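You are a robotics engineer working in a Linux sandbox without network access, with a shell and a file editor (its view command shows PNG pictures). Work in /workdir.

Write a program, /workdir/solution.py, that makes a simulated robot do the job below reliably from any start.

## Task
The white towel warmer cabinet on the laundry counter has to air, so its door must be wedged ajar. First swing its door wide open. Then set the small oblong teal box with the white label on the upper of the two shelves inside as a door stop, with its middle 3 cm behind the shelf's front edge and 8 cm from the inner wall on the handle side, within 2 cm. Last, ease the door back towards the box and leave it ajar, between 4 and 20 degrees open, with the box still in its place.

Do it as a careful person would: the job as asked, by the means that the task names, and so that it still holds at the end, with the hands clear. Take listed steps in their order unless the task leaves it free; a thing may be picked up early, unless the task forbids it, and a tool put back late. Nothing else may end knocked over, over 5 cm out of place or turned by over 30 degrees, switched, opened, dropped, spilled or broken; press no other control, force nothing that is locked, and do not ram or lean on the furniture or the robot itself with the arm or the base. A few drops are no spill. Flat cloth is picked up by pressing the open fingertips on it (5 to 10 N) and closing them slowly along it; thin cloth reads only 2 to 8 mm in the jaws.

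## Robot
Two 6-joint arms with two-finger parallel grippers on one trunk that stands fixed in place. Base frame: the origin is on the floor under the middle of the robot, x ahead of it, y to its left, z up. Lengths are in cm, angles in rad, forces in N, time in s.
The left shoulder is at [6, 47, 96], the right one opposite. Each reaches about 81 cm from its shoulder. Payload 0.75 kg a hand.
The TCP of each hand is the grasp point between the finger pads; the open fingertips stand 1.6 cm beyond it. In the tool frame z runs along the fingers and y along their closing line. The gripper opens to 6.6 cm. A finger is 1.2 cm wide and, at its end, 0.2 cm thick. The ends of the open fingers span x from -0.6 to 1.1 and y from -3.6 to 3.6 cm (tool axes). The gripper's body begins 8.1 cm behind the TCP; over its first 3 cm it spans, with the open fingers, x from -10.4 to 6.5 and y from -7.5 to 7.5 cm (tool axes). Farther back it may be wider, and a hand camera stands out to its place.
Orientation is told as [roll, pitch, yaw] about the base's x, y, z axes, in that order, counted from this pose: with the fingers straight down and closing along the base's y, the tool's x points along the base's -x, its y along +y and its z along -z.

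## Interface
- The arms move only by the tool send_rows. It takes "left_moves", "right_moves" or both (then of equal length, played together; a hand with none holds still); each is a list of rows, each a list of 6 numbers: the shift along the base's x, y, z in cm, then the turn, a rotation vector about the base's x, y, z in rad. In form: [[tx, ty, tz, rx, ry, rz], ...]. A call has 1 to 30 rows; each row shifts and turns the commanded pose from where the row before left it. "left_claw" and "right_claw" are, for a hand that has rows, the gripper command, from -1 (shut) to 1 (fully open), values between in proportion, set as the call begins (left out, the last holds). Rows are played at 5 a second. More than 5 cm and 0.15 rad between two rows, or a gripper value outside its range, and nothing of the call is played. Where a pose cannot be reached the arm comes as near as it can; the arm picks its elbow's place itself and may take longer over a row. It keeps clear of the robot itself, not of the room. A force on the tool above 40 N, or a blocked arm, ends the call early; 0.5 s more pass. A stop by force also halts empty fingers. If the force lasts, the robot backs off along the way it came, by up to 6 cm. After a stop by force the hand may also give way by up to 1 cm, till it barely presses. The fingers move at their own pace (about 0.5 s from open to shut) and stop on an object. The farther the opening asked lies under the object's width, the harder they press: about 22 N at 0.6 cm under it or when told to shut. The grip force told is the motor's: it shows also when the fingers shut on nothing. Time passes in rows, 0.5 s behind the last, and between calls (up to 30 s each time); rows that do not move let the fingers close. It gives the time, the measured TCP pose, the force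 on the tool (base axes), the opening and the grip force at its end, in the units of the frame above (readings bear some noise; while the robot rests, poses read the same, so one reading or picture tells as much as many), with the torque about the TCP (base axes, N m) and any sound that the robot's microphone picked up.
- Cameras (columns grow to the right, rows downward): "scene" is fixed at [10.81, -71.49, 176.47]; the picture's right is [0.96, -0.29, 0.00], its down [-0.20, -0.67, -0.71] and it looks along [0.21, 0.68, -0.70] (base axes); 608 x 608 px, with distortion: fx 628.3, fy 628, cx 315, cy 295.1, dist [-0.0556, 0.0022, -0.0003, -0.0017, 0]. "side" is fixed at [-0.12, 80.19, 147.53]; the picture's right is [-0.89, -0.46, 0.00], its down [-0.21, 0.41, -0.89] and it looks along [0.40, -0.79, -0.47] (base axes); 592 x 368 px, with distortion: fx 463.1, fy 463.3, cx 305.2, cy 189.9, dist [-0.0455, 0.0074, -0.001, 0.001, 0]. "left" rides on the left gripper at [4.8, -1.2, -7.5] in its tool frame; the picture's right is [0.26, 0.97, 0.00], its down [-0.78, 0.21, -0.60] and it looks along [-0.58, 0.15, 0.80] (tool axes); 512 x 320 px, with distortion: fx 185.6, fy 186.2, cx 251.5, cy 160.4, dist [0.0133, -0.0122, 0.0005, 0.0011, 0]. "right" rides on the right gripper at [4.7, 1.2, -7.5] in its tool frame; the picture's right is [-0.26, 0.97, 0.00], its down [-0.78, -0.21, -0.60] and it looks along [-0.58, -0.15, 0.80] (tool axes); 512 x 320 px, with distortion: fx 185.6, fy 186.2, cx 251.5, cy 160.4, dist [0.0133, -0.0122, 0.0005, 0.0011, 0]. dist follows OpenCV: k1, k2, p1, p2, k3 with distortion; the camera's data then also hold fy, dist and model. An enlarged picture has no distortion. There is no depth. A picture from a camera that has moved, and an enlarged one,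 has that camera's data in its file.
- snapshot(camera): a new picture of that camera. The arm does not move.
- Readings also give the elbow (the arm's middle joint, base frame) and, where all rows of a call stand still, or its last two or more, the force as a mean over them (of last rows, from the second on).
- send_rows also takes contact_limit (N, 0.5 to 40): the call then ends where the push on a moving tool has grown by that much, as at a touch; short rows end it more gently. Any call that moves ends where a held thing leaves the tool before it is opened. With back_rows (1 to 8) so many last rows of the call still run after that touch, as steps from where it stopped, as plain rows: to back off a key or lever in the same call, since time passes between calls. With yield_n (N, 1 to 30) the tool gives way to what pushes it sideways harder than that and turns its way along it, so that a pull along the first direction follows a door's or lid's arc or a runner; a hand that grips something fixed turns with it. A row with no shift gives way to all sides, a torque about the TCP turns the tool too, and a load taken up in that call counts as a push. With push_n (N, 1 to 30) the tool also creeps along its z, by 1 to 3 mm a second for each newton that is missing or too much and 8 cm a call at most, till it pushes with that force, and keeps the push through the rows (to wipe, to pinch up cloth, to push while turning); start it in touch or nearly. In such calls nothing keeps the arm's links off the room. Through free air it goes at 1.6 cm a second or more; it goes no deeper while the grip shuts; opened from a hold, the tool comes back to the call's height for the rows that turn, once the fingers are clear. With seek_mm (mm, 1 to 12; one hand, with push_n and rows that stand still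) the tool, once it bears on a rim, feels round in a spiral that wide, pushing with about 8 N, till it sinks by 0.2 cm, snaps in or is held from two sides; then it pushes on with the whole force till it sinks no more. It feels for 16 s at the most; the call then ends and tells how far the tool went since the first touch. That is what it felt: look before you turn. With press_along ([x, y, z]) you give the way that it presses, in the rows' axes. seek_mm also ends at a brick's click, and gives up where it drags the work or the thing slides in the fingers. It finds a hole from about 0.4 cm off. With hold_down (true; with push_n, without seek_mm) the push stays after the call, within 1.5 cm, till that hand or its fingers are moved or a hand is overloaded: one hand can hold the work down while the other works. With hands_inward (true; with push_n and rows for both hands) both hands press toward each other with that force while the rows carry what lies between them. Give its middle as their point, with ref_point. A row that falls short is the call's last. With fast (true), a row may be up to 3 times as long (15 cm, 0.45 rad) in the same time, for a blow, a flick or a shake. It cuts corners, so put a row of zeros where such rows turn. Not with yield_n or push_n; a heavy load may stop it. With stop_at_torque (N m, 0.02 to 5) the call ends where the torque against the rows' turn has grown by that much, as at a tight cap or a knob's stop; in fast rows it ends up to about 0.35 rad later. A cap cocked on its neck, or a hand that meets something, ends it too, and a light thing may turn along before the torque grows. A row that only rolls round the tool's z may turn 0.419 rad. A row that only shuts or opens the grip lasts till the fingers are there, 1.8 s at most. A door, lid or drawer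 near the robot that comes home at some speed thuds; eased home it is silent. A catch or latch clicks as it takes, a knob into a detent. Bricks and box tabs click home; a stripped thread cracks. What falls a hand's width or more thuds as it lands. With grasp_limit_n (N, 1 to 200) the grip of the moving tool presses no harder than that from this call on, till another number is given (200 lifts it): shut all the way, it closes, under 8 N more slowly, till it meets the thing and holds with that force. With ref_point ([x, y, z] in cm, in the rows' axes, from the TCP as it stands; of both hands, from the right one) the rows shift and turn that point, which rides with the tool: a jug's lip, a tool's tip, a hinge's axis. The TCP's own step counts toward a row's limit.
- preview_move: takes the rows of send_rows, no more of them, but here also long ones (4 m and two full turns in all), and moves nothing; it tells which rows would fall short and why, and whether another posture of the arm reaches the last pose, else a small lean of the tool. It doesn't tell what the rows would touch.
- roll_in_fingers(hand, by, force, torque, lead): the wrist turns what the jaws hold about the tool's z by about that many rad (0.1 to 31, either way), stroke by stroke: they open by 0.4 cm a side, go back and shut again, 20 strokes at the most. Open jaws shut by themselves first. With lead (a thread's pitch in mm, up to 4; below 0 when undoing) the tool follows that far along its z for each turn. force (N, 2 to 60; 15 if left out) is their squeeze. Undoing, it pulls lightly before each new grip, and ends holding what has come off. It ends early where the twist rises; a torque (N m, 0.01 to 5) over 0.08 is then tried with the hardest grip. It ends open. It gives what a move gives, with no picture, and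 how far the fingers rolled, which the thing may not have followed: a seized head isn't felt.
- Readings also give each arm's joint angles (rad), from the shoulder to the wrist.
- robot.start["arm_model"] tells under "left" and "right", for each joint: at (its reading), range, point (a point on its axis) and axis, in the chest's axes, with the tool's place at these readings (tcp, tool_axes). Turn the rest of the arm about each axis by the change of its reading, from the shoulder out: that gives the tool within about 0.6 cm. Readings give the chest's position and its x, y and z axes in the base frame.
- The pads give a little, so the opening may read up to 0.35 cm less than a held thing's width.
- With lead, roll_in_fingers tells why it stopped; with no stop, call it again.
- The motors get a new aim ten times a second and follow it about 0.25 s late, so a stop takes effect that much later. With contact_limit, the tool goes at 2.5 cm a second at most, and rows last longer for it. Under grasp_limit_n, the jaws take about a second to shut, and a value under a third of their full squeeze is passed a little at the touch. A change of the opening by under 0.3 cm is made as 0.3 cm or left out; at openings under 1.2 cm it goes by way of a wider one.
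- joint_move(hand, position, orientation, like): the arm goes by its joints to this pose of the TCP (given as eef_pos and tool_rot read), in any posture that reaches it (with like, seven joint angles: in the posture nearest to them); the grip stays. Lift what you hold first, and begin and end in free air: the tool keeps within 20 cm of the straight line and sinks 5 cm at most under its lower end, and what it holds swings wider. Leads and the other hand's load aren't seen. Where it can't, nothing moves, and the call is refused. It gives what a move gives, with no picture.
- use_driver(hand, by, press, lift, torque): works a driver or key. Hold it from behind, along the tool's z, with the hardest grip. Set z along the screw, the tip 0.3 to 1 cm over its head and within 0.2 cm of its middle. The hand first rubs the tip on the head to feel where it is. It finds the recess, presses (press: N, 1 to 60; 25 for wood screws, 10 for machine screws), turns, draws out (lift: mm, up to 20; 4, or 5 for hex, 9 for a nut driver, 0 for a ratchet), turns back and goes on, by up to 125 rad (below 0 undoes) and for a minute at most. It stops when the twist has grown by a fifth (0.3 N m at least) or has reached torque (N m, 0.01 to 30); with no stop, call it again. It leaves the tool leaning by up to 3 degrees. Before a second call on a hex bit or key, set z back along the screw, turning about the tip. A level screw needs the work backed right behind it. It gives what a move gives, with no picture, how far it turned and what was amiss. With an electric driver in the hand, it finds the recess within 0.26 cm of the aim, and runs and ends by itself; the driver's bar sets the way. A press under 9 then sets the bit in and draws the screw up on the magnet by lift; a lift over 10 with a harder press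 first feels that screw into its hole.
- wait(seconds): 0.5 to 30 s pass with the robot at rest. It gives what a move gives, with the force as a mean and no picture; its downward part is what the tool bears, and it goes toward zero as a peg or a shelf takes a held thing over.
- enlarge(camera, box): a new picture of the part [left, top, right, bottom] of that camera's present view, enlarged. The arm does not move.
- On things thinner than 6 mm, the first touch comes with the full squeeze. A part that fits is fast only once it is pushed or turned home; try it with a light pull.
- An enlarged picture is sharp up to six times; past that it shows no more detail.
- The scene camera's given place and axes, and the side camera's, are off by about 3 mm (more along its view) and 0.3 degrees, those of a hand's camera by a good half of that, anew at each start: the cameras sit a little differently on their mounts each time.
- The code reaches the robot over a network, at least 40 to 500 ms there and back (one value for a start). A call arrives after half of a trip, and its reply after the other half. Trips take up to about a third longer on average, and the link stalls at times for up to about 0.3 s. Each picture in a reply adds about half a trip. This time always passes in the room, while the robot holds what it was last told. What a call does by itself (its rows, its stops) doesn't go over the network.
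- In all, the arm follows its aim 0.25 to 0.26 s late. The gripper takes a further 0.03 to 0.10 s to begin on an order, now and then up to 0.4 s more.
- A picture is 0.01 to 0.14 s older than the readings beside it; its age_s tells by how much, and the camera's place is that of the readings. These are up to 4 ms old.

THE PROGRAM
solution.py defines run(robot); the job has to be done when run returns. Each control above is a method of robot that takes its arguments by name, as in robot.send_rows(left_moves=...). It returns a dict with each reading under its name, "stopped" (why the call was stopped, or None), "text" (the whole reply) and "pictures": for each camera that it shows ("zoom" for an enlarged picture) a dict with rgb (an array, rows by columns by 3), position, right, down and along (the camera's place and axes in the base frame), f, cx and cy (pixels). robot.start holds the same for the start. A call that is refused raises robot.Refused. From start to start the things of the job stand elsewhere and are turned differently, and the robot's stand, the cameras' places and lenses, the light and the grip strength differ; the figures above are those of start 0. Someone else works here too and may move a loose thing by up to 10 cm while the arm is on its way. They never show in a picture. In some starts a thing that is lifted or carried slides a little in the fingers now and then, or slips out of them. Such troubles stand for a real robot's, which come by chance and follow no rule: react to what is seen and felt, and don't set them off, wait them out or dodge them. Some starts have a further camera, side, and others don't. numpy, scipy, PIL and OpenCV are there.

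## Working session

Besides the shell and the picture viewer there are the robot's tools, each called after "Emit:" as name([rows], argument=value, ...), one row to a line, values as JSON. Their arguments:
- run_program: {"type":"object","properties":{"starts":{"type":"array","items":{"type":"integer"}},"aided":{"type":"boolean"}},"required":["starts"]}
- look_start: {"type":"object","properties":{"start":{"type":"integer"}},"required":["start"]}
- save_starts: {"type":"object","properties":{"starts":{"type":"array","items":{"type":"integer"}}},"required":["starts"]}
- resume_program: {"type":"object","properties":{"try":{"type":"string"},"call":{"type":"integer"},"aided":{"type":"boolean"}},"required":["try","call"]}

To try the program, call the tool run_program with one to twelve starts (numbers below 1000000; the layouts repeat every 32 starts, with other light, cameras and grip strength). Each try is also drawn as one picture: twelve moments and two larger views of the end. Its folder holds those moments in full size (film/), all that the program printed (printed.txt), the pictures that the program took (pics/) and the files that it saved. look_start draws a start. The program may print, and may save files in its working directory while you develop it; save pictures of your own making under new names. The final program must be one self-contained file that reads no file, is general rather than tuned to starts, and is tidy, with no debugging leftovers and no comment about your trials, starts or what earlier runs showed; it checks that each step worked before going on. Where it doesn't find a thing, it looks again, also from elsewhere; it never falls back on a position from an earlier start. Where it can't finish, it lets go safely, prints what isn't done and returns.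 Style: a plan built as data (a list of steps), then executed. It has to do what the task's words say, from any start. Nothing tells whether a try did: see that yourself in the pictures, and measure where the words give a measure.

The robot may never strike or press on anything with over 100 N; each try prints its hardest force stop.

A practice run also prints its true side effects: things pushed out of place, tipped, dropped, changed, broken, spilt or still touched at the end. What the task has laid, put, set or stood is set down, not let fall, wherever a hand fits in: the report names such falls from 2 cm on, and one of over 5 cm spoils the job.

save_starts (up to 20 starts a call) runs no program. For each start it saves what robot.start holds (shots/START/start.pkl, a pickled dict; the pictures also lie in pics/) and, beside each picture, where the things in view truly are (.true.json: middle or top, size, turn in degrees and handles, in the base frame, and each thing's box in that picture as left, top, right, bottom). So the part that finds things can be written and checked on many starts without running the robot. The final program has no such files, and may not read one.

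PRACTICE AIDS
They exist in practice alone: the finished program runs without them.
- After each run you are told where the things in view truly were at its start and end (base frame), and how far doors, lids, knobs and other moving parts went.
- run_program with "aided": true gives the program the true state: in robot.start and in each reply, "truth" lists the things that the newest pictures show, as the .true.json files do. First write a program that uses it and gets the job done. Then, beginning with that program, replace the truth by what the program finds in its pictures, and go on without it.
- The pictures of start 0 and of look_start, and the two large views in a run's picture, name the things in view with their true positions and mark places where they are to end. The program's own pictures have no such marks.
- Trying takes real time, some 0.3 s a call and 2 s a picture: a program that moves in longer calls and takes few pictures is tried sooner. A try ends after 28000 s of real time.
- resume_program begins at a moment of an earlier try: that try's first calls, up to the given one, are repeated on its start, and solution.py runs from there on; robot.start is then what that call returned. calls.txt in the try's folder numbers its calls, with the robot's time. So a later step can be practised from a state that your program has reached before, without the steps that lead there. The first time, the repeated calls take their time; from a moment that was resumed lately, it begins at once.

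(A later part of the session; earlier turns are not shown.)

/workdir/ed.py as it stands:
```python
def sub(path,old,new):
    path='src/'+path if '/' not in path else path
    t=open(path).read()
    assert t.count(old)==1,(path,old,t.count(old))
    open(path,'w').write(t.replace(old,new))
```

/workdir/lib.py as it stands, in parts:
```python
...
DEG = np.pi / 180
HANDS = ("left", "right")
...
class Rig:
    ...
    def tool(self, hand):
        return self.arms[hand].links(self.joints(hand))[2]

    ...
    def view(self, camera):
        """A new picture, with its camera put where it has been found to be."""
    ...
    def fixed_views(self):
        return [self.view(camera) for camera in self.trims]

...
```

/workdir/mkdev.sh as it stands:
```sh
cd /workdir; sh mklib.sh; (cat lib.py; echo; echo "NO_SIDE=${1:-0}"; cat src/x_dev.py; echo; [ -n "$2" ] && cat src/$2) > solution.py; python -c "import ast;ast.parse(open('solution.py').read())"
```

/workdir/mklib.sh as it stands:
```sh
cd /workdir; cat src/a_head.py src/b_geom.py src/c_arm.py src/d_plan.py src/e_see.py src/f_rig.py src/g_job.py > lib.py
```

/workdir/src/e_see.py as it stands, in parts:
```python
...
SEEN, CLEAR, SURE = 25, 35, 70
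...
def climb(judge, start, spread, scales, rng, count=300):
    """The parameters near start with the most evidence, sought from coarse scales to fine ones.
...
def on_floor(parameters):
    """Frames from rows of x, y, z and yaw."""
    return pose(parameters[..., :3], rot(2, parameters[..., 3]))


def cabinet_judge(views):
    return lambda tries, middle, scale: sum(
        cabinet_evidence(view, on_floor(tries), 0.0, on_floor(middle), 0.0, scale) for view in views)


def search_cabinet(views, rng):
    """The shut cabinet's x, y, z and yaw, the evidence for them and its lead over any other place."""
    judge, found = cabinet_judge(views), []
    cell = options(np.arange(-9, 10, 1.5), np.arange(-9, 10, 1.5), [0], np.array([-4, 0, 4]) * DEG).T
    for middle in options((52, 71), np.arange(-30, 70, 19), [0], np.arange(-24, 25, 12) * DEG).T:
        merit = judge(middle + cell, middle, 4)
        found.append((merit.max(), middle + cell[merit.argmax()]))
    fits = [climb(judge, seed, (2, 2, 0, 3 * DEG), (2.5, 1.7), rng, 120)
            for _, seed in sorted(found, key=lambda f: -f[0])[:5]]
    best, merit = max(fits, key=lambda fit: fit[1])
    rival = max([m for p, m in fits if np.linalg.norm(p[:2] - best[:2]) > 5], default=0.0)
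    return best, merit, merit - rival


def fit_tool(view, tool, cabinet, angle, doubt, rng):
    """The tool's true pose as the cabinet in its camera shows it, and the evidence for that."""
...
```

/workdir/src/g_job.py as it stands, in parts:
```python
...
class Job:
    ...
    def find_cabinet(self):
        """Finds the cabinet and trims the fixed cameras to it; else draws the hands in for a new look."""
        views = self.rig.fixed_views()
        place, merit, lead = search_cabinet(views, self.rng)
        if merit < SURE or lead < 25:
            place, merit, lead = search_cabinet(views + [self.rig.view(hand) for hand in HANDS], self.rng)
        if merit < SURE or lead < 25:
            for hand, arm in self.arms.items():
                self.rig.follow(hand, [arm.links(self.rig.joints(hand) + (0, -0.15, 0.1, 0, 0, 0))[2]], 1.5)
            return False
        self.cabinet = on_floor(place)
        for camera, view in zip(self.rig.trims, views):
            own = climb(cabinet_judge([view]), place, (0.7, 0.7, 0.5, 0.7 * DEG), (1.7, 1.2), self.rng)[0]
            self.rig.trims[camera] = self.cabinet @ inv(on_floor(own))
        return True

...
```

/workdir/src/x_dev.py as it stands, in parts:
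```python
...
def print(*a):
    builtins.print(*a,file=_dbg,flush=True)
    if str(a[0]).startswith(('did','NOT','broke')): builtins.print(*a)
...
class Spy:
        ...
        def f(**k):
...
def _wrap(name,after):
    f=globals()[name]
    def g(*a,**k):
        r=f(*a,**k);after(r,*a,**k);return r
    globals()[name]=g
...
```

```bash
cd /workdir; python - <<'E'
from ed import sub
sub('e_see.py','''    """The shut cabinet's x, y, z and yaw, the evidence for them and its lead over any other place."""''','''    """The likeliest places of the shut cabinet, each as its x, y, z and yaw with the evidence for them."""''')
sub('e_see.py','''    fits = [climb(judge, seed, (2, 2, 0, 3 * DEG), (2.5, 1.7), rng, 120)
            for _, seed in sorted(found, key=lambda f: -f[0])[:5]]
    best, merit = max(fits, key=lambda fit: fit[1])
    rival = max([m for p, m in fits if np.linalg.norm(p[:2] - best[:2]) > 5], default=0.0)
    return best, merit, merit - rival
''','''    return [climb(judge, seed, (2, 2, 0, 3 * DEG), (2.5, 1.7), rng, 120)
            for _, seed in sorted(found, key=lambda f: -f[0])[:5]]


def plain_place(fits):
    """The best of the fitted places if it stands out from every place elsewhere; else None."""
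    best, merit = max(fits, key=lambda fit: fit[1])
    rival = max([m for p, m in fits if np.linalg.norm(p[:2] - best[:2]) > 5], default=0.0)
    return best if merit > SURE and merit - rival > SEEN else None
''')
sub('g_job.py','''        views = self.rig.fixed_views()
        place, merit, lead = search_cabinet(views, self.rng)
        if merit < SURE or lead < 25:
            place, merit, lead = search_cabinet(views + [self.rig.view(hand) for hand in HANDS], self.rng)
        if merit < SURE or lead < 25:
''','''        views = self.rig.fixed_views()
        fits = search_cabinet(views, self.rng)
        if plain_place(fits) is None:
            hands = [(self.rig.view(hand), self.rig.tool(hand)) for hand in HANDS]
            fits += search_cabinet(views + [view for view, _ in hands], self.rng)
            fits = [(place, cabinet_judge(views)(place[None], place, 1.7)[0]
                     + sum(fit_tool(*hand, on_floor(place), 0.0, 0.8, self.rng)[1] for hand in hands))
                    for place, _ in fits]
        place = plain_place(fits)
        if place is None:
''')
E
cat src/x_dev.py; cat pr.sh; cat rstat.py
```

```text
import pickle,time
np.set_printoptions(suppress=True,linewidth=220)
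import builtins
_dbg=open('debug.txt','w') if __name__!='solution' else None
def print(*a):
    builtins.print(*a,file=_dbg,flush=True)
    if str(a[0]).startswith(('did','NOT','broke')): builtins.print(*a)
def yaw_of(f): return np.arctan2(f[1,0],f[0,0])
class Spy:
    def __init__(s,r): s.r=r; s.start=r.start; s.Refused=r.Refused; s.truth={t['name']:t for t in r.start.get('truth',[])};s.n=0;s.log=[];s.last=r.start
    def __getattr__(s,n):
        def f(**k):
            o=getattr(s.r,n)(**k);s.n+=1
            for t in o.get('truth',[]): s.truth[t['name']]=t
            if 'time_s' in o: s.last=o
            if n=='send_rows':
                h='left' if 'left_moves' in k else 'right'
                ex=[l for l in o['text'].split('\n') if not l.startswith(('left','right','chest','time','stops so far'))]
                print('   #%d t%.0f'%(s.n,o['time_s']),h[0],len(k[h+'_moves']),np.round(o[h+'_eef_pos'],1),'F',np.round(o[h+'_wrist_force']).astype(int),'w',o[h+'_grip_width'],o[h+'_gripper_force'],np.round(np.delete(o[h+'_joint angles'],2),1),ex or '')
            if n=='snapshot':
                s.log.append(dict(n=s.n,id=id(o['pictures'][k['camera']]),cam=k['camera'],reading={a:b for a,b in s.last.items() if a not in('pictures','text','truth')},pic=dict(o['pictures'][k['camera']],rgb=cv2.imencode('.png',o['pictures'][k['camera']]['rgb'])[1]),truth=dict(s.truth),fits=[]))
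            return o
        return f
def _wrap(name,after):
    f=globals()[name]
    def g(*a,**k):
        r=f(*a,**k);after(r,*a,**k);return r
    globals()[name]=g
_run=run
def run(robot):
    spy=Spy(robot);J=[];depth=[0]
    if NO_SIDE: spy.start=dict(spy.start,pictures={k:v for k,v in spy.start['pictures'].items() if k!='side'})
    if 'hook' in globals(): hook(spy,J)
    init=Job.__init__
    def init2(s,r): init(s,r);J.append(s)
    Job.__init__=init2
    def entry(v): return next(e for e in spy.log[::-1] if e['id']==id(v.picture))
    def tbox():
        b=spy.truth.get('slide box');return b and (b['centre'],b['yaw'],b['tilt'])
    def a_tool(r,view,tool,cab,angle,*a):
        c=change(tool,r[0]);print('  look #%d'%spy.n,c[:3].round(2),(c[3:]/DEG).round(1),'merit %.0f'%r[1])
        spy.log[-1]['fits'].append(('cab',r[0]@inv(tool)@view.frame,cab,angle,r[1]))
    def a_box(r,views,*a,**k):
        if len(a)>4: return
        mk=shown_box_marks(views[0],r[0],a[2]);tr=views[0].traced(r[0],mk[(mk[:,6]==EDGE)&(mk[:,7]==1)])
        print('  box #%d'%spy.n,r[0][:3,3].round(2),'yaw %.1f pitch %.1f'%(yaw_of(r[0])/DEG,-np.arcsin(r[0][2,0])/DEG),'merit %.0f traced %.2f'%(r[1],tr),tbox())
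        entry(views[0])['fits'].append(('box',views[0].frame,r[0],0,r[1]))
    def a_grasp(r,view,*a):
        gp=r[0];b=J[0].rig.tool(J[0].hand)@inv(gp)
        print('  held #%d'%spy.n,gp[:3,3].round(2),'dip %.1f'%(np.arctan2(-gp[2,2],gp[0,2])/DEG),'->',b[:3,3].round(2),'yaw %.1f pitch %.1f'%(yaw_of(b)/DEG,-np.arcsin(b[2,0])/DEG),'merit %.0f'%r[1],tbox())
        spy.log[-1]['fits'].append(('box',view.frame,inv(gp),0,r[1]))
    _wrap('fit_grasp',a_grasp)
    def a_sbox(r,views,*a):
        print('  search box #%d'%spy.n,r[0] is not None and (r[0][:3,3].round(2),round(yaw_of(r[0])/DEG),round(np.arcsin(r[0][2,0])/DEG)),'merit %.0f'%r[1],tbox())
        if r[0] is not None:
            for v in views: entry(v)['fits'].append(('box',v.frame,r[0],0,r[1]))
    def a_door(r,views,cab,ex):
        print('  door #%d %.1f lead %.0f expected %.1f true'%(spy.n,r[0]/DEG,r[1],ex/DEG),spy.truth.get('towel warmer door',{}).get('now'))
        for v in views: entry(v)['fits'].append(('cab',v.frame,cab,r[0],r[1]))
    _wrap('fit_tool',a_tool);_wrap('fit_box',a_box);_wrap('search_box',a_sbox);_wrap('fit_door',a_door)
    _wrap('search_cabinet',lambda r,*a:print('  cabinet',r[0][:2].round(2),round(r[0][3]/DEG,2),'merit %.0f lead %.0f'%r[1:],spy.truth.get('towel warmer door',{}).get('pivot')))
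    _wrap('plan_push',lambda r,*a:print('  plan push %.1f'%r[0],r[1],r[2][:3],(r[2][3:]/DEG).round(),'%.0f'%(r[3]/DEG)))
    _wrap('plan_pick',lambda r,*a:print('  plan pick %.1f'%r[0],r[1],r[3][:3,3],'dip %.0f'%(np.arctan2(-r[3][2,2],r[3][0,2])/DEG)))
    try: _run(spy)
    finally:
        pickle.dump(spy.log,open('log.pkl','wb'))
        print('END',{h:((a.offsets/DEG).round(1),(a.shoulder-a.mount).round(1)) for h,a in J[0].arms.items()},'cpu %.0f'%time.process_time())
sed -e "s/\['stops so far[^']*'\]//" -e 's/  */ /g' "$1/debug.txt" | grep -v "^{" | cut -c1-${2:-200}
import sys,re,glob,pickle,os
import numpy as np
for d in sys.argv[1:]:
    t=open(d+'/debug.txt').read()
    cams=sorted({f.split('_')[-1][:-4] for f in os.listdir(d+'/pics') if f.endswith('.png')})
    cab=re.search(r'cabinet .* merit (\d+) lead (-?\d+)',t).groups()
    doors=[(float(a),float(l),float(tr) if tr!='None' else np.nan) for a,l,tr in re.findall(r'door #\d+ ([-\d.]+) lead (-?\d+) expected [-\d.]+ true (\S+)',t)]
    doors=np.array(doors)
    looks=[int(x) for x in re.findall(r'look #.* merit (-?\d+)',t)]
    boxes=[int(x) for x in re.findall(r'  box #.* merit (-?\d+)',t)]
    sb=[int(x) for x in re.findall(r'search box #.* merit (-?\d+)',t)]
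    held=[int(x) for x in re.findall(r'held #.* merit (-?\d+)',t)]
    F=[(np.linalg.norm([float(v) for v in f.split()]),n) for n,f in re.findall(r'#(\d+) t\d+ .* F \[([-\d ]+)\]',t)]
    push=re.findall(r'plan push ([-\d.]+) (\w)\w+ .* (\d+)\n',t)
    print(d[5:],'side' if 'side' in cams else 'NOSIDE','cab',cab,'doorlead',doors[:,1].min(),'derr %.1f'%np.nanmax(abs(doors[:,0]-doors[:,2])),'look',min(looks),'box',sorted(boxes)[:2],'sb',min(sb),'held',sorted(held)[:3],'F %.0f #%s'%max(F),' '.join('%s%s>%s'%(b,a,c) for a,b,c in push), re.search(r'cpu \d+',t).group())
```

```bash
cd /workdir; python - <<'E'
from ed import sub
sub('x_dev.py','''    _wrap('search_cabinet',lambda r,*a:print('  cabinet',r[0][:2].round(2),round(r[0][3]/DEG,2),'merit %.0f lead %.0f'%r[1:],spy.truth.get('towel warmer door',{}).get('pivot')))
''','''    def a_cab(r,fits):
        b,m=max(fits,key=lambda f:f[1]);rv=max([k for p,k in fits if np.linalg.norm(p[:2]-b[:2])>5],default=0)
        print('  cabinet',b[:2].round(2),round(b[3]/DEG,2),'merit %.0f lead %.0f'%(m,m-rv),spy.truth.get('towel warmer door',{}).get('pivot'))
    _wrap('plain_place',a_cab)
''')
E
sh mkdev.sh 0
```

```text
(no output)
```

Emit:
run_program(starts=[5031,6215,6055,6070,6248,6053,6038,6240,6217,6013,6057,6301], aided=true)

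```text
start 5031: the program ran to its end; ended at 189 s after 94 calls; force stops 0; side effects: none; picture: runs/041_start5031/film.png
truly, at the start (base frame, cm): towel warmer door middle [61.3, 23.9, 100.9], turned to 0.0 degrees (shut 0.0, open 110.0); slide box middle [44.8, -2.2, 83.7], turned -90.0 degrees
truly, at the end (base frame, cm): towel warmer door middle [57.6, 24.0, 100.9], turned to 10.1 degrees (shut 0.0, open 110.0); slide box middle [66.7, 13.8, 103.5], turned -90.0 degrees; top towel warmer shelf top [75.8, 24.0, 100.8], turned -90.0 degrees; dish cloth middle [77.1, 23.8, 115.1], its own corners [[67.7, 33.7, 115.1], [67.1, 14.9, 115.1], [86.0, 14.3, 115.2], [86.5, 33.0, 115.2]], 100% lying open
truly, parts that move: towel warmer door turns from 0 (shut) to 110 (open) degrees: 0 at the start, 0 to 96.3 on the way, 10.1 at the end; towel warmer switch turns from -7 (shut) to 7 (open) degrees: -7 at the start, -7 to -7 on the way, -7 at the end; cleaning top drawer slides from 0 (shut) to 360 (open) mm: 0 at the start, 0 to 0 on the way, 0 at the end

start 6215: the program ran to its end; ended at 171 s after 88 calls; force stops 0; side effects: none; picture: runs/041_start6215/film.png
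truly, at the start (base frame, cm): towel warmer door middle [61.3, 23.9, 100.9], turned to 0.0 degrees (shut 0.0, open 110.0); slide box middle [44.8, -2.2, 83.7], turned -90.0 degrees
truly, at the end (base frame, cm): towel warmer door middle [57.2, 24.0, 100.9], turned to 11.3 degrees (shut 0.0, open 110.0); slide box middle [66.9, 14.3, 103.5], turned -89.0 degrees; top towel warmer shelf top [75.8, 24.0, 100.8], turned -90.0 degrees; dish cloth middle [77.1, 23.8, 115.1], its own corners [[67.7, 33.7, 115.1], [67.1, 14.9, 115.1], [86.0, 14.3, 115.2], [86.5, 33.0, 115.2]], 100% lying open
truly, parts that move: towel warmer door turns from 0 (shut) to 110 (open) degrees: 0 at the start, 0 to 98.2 on the way, 11.3 at the end; towel warmer switch turns from -7 (shut) to 7 (open) degrees: -7 at the start, -7 to -7 on the way, -7 at the end; cleaning top drawer slides from 0 (shut) to 360 (open) mm: 0 at the start, 0 to 0 on the way, 0 at the end

start 6055: the program ran to its end; ended at 166 s after 80 calls; force stops 0; side effects: none; picture: runs/041_start6055/film.png
truly, at the start (base frame, cm): towel warmer door middle [61.3, 23.9, 100.9], turned to 0.0 degrees (shut 0.0, open 110.0); slide box middle [44.8, -2.2, 83.7], turned -90.0 degrees
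truly, at the end (base frame, cm): towel warmer door middle [57.0, 24.1, 100.9], turned to 11.9 degrees (shut 0.0, open 110.0); slide box middle [66.8, 14.0, 103.5], turned -89.0 degrees; top towel warmer shelf top [75.8, 24.0, 100.8], turned -90.0 degrees; dish cloth middle [77.1, 23.8, 115.1], its own corners [[67.7, 33.7, 115.1], [67.1, 14.9, 115.1], [86.0, 14.3, 115.2], [86.5, 33.0, 115.2]], 100% lying open
truly, parts that move: towel warmer door turns from 0 (shut) to 110 (open) degrees: 0 at the start, 0 to 96.7 on the way, 11.9 at the end; towel warmer switch turns from -7 (shut) to 7 (open) degrees: -7 at the start, -7 to -7 on the way, -7 at the end; cleaning top drawer slides from 0 (shut) to 360 (open) mm: 0 at the start, 0 to 0 on the way, 0 at the end

start 6070: the program ran to its end; ended at 172 s after 90 calls; force stops 0; side effects: none; picture: runs/041_start6070/film.png
truly, at the start (base frame, cm): towel warmer door middle [61.3, 23.9, 100.9], turned to 0.0 degrees (shut 0.0, open 110.0); slide box middle [45.7, -2.8, 83.7], turned -90.0 degrees
truly, at the end (base frame, cm): towel warmer door middle [57.2, 24.0, 100.9], turned to 11.4 degrees (shut 0.0, open 110.0); slide box middle [66.8, 14.1, 103.5], turned -90.0 degrees; top towel warmer shelf top [75.8, 24.0, 100.8], turned -90.0 degrees; dish cloth middle [77.1, 23.8, 115.1], its own corners [[67.7, 33.7, 115.1], [67.1, 14.9, 115.1], [86.0, 14.3, 115.2], [86.5, 33.0, 115.2]], 100% lying open
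truly, parts that move: towel warmer door turns from 0 (shut) to 110 (open) degrees: 0 at the start, 0 to 96.5 on the way, 11.4 at the end; towel warmer switch turns from -7 (shut) to 7 (open) degrees: -7 at the start, -7 to -7 on the way, -7 at the end; cleaning top drawer slides from 0 (shut) to 360 (open) mm: 0 at the start, 0 to 0 on the way, 0 at the end

start 6248: the program ran to its end; ended at 241 s after 125 calls; force stops 0; side effects: none; picture: runs/041_start6248/film.png
truly, at the start (base frame, cm): towel warmer door middle [66.3, 23.9, 100.9], turned to 0.0 degrees (shut 0.0, open 110.0); slide box middle [49.1, -2.7, 83.7], turned -90.0 degrees
truly, at the end (base frame, cm): towel warmer door middle [62.4, 24.0, 100.9], turned to 10.8 degrees (shut 0.0, open 110.0); slide box middle [71.7, 14.1, 103.5], turned -93.0 degrees; top towel warmer shelf top [80.8, 24.0, 100.8], turned -90.0 degrees; dish cloth middle [82.1, 23.8, 115.1], its own corners [[72.7, 33.7, 115.1], [72.1, 14.9, 115.1], [91.0, 14.3, 115.2], [91.5, 33.0, 115.2]], 100% lying open
truly, parts that move: towel warmer door turns from 0 (shut) to 110 (open) degrees: 0 at the start, 0 to 98.3 on the way, 10.8 at the end; towel warmer switch turns from -7 (shut) to 7 (open) degrees: -7 at the start, -7 to -7 on the way, -7 at the end; cleaning top drawer slides from 0 (shut) to 360 (open) mm: 0 at the start, 0 to 0 on the way, 0 at the end; mending top drawer slides from 0 (shut) to 360 (open) mm: 0 at the start, 0 to 0 on the way, 0 at the end
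did not work: pick up the box
did not work: set the box on the upper shelf

start 6053: the program ran to its end; ended at 161 s after 89 calls; force stops 0; side effects: none; picture: runs/041_start6053/film.png
truly, at the start (base frame, cm): towel warmer door middle [61.3, 23.9, 100.9], turned to 0.0 degrees (shut 0.0, open 110.0); slide box middle [45.7, -3.4, 83.7], turned -90.0 degrees
truly, at the end (base frame, cm): towel warmer door middle [57.4, 24.0, 100.9], turned to 10.8 degrees (shut 0.0, open 110.0); slide box middle [66.9, 14.1, 103.5], turned -90.0 degrees; top towel warmer shelf top [75.8, 24.0, 100.8], turned -90.0 degrees; dish cloth middle [77.1, 23.8, 115.1], its own corners [[67.7, 33.7, 115.1], [67.1, 14.9, 115.1], [86.0, 14.3, 115.2], [86.5, 33.0, 115.2]], 100% lying open
truly, parts that move: towel warmer door turns from 0 (shut) to 110 (open) degrees: 0 at the start, 0 to 97 on the way, 10.8 at the end; towel warmer switch turns from -7 (shut) to 7 (open) degrees: -7 at the start, -7 to -7 on the way, -7 at the end; cleaning top drawer slides from 0 (shut) to 360 (open) mm: 0 at the start, 0 to 0 on the way, 0 at the end

start 6038: the program ran to its end; ended at 171 s after 89 calls; force stops 0; side effects: none; picture: runs/041_start6038/film.png
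truly, at the start (base frame, cm): towel warmer door middle [61.3, 23.9, 100.9], turned to 0.0 degrees (shut 0.0, open 110.0); slide box middle [45.7, -2.8, 83.7], turned -90.0 degrees
truly, at the end (base frame, cm): towel warmer door middle [57.4, 24.0, 100.9], turned to 10.9 degrees (shut 0.0, open 110.0); slide box middle [66.8, 14.2, 103.5], turned -89.0 degrees; top towel warmer shelf top [75.8, 24.0, 100.8], turned -90.0 degrees; dish cloth middle [77.1, 23.8, 115.1], its own corners [[67.7, 33.7, 115.1], [67.1, 14.9, 115.1], [86.0, 14.3, 115.2], [86.5, 33.0, 115.2]], 100% lying open
truly, parts that move: towel warmer door turns from 0 (shut) to 110 (open) degrees: 0 at the start, 0 to 97.6 on the way, 10.9 at the end; towel warmer switch turns from -7 (shut) to 7 (open) degrees: -7 at the start, -7 to -7 on the way, -7 at the end; cleaning top drawer slides from 0 (shut) to 360 (open) mm: 0 at the start, 0 to 0 on the way, 0 at the end

start 6240: the program ran to its end; ended at 219 s after 124 calls; force stops 0; side effects: none; picture: runs/041_start6240/film.png
truly, at the start (base frame, cm): towel warmer door middle [61.3, 23.9, 100.9], turned to 0.0 degrees (shut 0.0, open 110.0); slide box middle [44.0, -0.8, 83.7], turned -90.0 degrees
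truly, at the end (base frame, cm): towel warmer door middle [57.5, 24.0, 100.9], turned to 10.5 degrees (shut 0.0, open 110.0); slide box middle [66.9, 14.1, 103.5], turned -90.0 degrees; top towel warmer shelf top [75.8, 24.0, 100.8], turned -90.0 degrees; dish cloth middle [77.1, 23.8, 115.1], its own corners [[67.7, 33.7, 115.1], [67.1, 14.9, 115.1], [86.0, 14.3, 115.2], [86.5, 33.0, 115.2]], 100% lying open
truly, parts that move: towel warmer door turns from 0 (shut) to 110 (open) degrees: 0 at the start, 0 to 97.2 on the way, 10.5 at the end; towel warmer switch turns from -7 (shut) to 7 (open) degrees: -7 at the start, -7 to -7 on the way, -7 at the end; cleaning top drawer slides from 0 (shut) to 360 (open) mm: 0 at the start, 0 to 0 on the way, 0 at the end
did not work: pick up the box
did not work: set the box on the upper shelf

start 6217: the program ran to its end; ended at 168 s after 88 calls; force stops 0; side effects: none; picture: runs/041_start6217/film.png
truly, at the start (base frame, cm): towel warmer door middle [61.3, 23.9, 100.9], turned to 0.0 degrees (shut 0.0, open 110.0); slide box middle [45.7, -2.8, 83.7], turned -90.0 degrees
truly, at the end (base frame, cm): towel warmer door middle [57.6, 24.0, 100.9], turned to 10.1 degrees (shut 0.0, open 110.0); slide box middle [66.9, 13.7, 103.5], turned -90.0 degrees; top towel warmer shelf top [75.8, 24.0, 100.8], turned -90.0 degrees; dish cloth middle [77.1, 23.8, 115.1], its own corners [[67.7, 33.7, 115.1], [67.1, 14.9, 115.1], [86.0, 14.3, 115.2], [86.5, 33.0, 115.2]], 100% lying open
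truly, parts that move: towel warmer door turns from 0 (shut) to 110 (open) degrees: 0 at the start, 0 to 97.7 on the way, 10.1 at the end; towel warmer switch turns from -7 (shut) to 7 (open) degrees: -7 at the start, -7 to -7 on the way, -7 at the end; cleaning top drawer slides from 0 (shut) to 360 (open) mm: 0 at the start, 0 to 0 on the way, 0 at the end

start 6013: the program ran to its end; ended at 162 s after 90 calls; force stops 0; side effects: none; picture: runs/041_start6013/film.png
truly, at the start (base frame, cm): towel warmer door middle [61.3, 23.9, 100.9], turned to 0.0 degrees (shut 0.0, open 110.0); slide box middle [43.6, -0.5, 83.7], turned -90.0 degrees
truly, at the end (base frame, cm): towel warmer door middle [57.3, 24.0, 100.9], turned to 10.9 degrees (shut 0.0, open 110.0); slide box middle [66.7, 13.5, 103.5], turned -89.0 degrees; top towel warmer shelf top [75.8, 24.0, 100.8], turned -90.0 degrees; dish cloth middle [77.1, 23.8, 115.1], its own corners [[67.7, 33.7, 115.1], [67.1, 14.9, 115.1], [86.0, 14.3, 115.2], [86.5, 33.0, 115.2]], 100% lying open
truly, parts that move: towel warmer door turns from 0 (shut) to 110 (open) degrees: 0 at the start, 0 to 99.6 on the way, 10.9 at the end; towel warmer switch turns from -7 (shut) to 7 (open) degrees: -7 at the start, -7 to -7 on the way, -7 at the end; cleaning top drawer slides from 0 (shut) to 360 (open) mm: 0 at the start, 0 to 0 on the way, 0 at the end

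start 6057: the program ran to its end; ended at 193 s after 105 calls; force stops 0; side effects: none; picture: runs/041_start6057/film.png
truly, at the start (base frame, cm): towel warmer door middle [61.3, 23.9, 100.9], turned to 0.0 degrees (shut 0.0, open 110.0); slide box middle [45.7, -2.8, 83.7], turned -90.0 degrees
truly, at the end (base frame, cm): towel warmer door middle [57.6, 24.0, 100.9], turned to 10.2 degrees (shut 0.0, open 110.0); slide box middle [66.8, 13.7, 103.5], turned -90.0 degrees; top towel warmer shelf top [75.8, 24.0, 100.8], turned -90.0 degrees; dish cloth middle [77.1, 23.8, 115.1], its own corners [[67.7, 33.7, 115.1], [67.1, 14.9, 115.1], [86.0, 14.3, 115.2], [86.5, 33.0, 115.2]], 100% lying open
truly, parts that move: towel warmer door turns from 0 (shut) to 110 (open) degrees: 0 at the start, 0 to 96.6 on the way, 10.2 at the end; towel warmer switch turns from -7 (shut) to 7 (open) degrees: -7 at the start, -7 to -7 on the way, -7 at the end; cleaning top drawer slides from 0 (shut) to 360 (open) mm: 0 at the start, 0 to 0 on the way, 0 at the end
did not work: set the box on the upper shelf

start 6301: the program ran to its end; ended at 182 s after 88 calls; force stops 0; side effects: none; picture: runs/041_start6301/film.png
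truly, at the start (base frame, cm): towel warmer door middle [61.3, 23.9, 100.9], turned to 0.0 degrees (shut 0.0, open 110.0); slide box middle [43.6, -0.5, 83.7], turned -90.0 degrees
truly, at the end (base frame, cm): towel warmer door middle [57.6, 24.0, 100.9], turned to 10.1 degrees (shut 0.0, open 110.0); slide box middle [66.8, 13.9, 103.5], turned -94.0 degrees; top towel warmer shelf top [75.8, 24.0, 100.8], turned -90.0 degrees; dish cloth middle [77.1, 23.8, 115.1], its own corners [[67.7, 33.7, 115.1], [67.1, 14.9, 115.1], [86.0, 14.3, 115.2], [86.5, 33.0, 115.2]], 100% lying open
truly, parts that move: towel warmer door turns from 0 (shut) to 110 (open) degrees: 0 at the start, 0 to 96 on the way, 10.1 at the end; towel warmer switch turns from -7 (shut) to 7 (open) degrees: -7 at the start, -7 to -7 on the way, -7 at the end; cleaning top drawer slides from 0 (shut) to 360 (open) mm: 0 at the start, 0 to 0 on the way, 0 at the end
```

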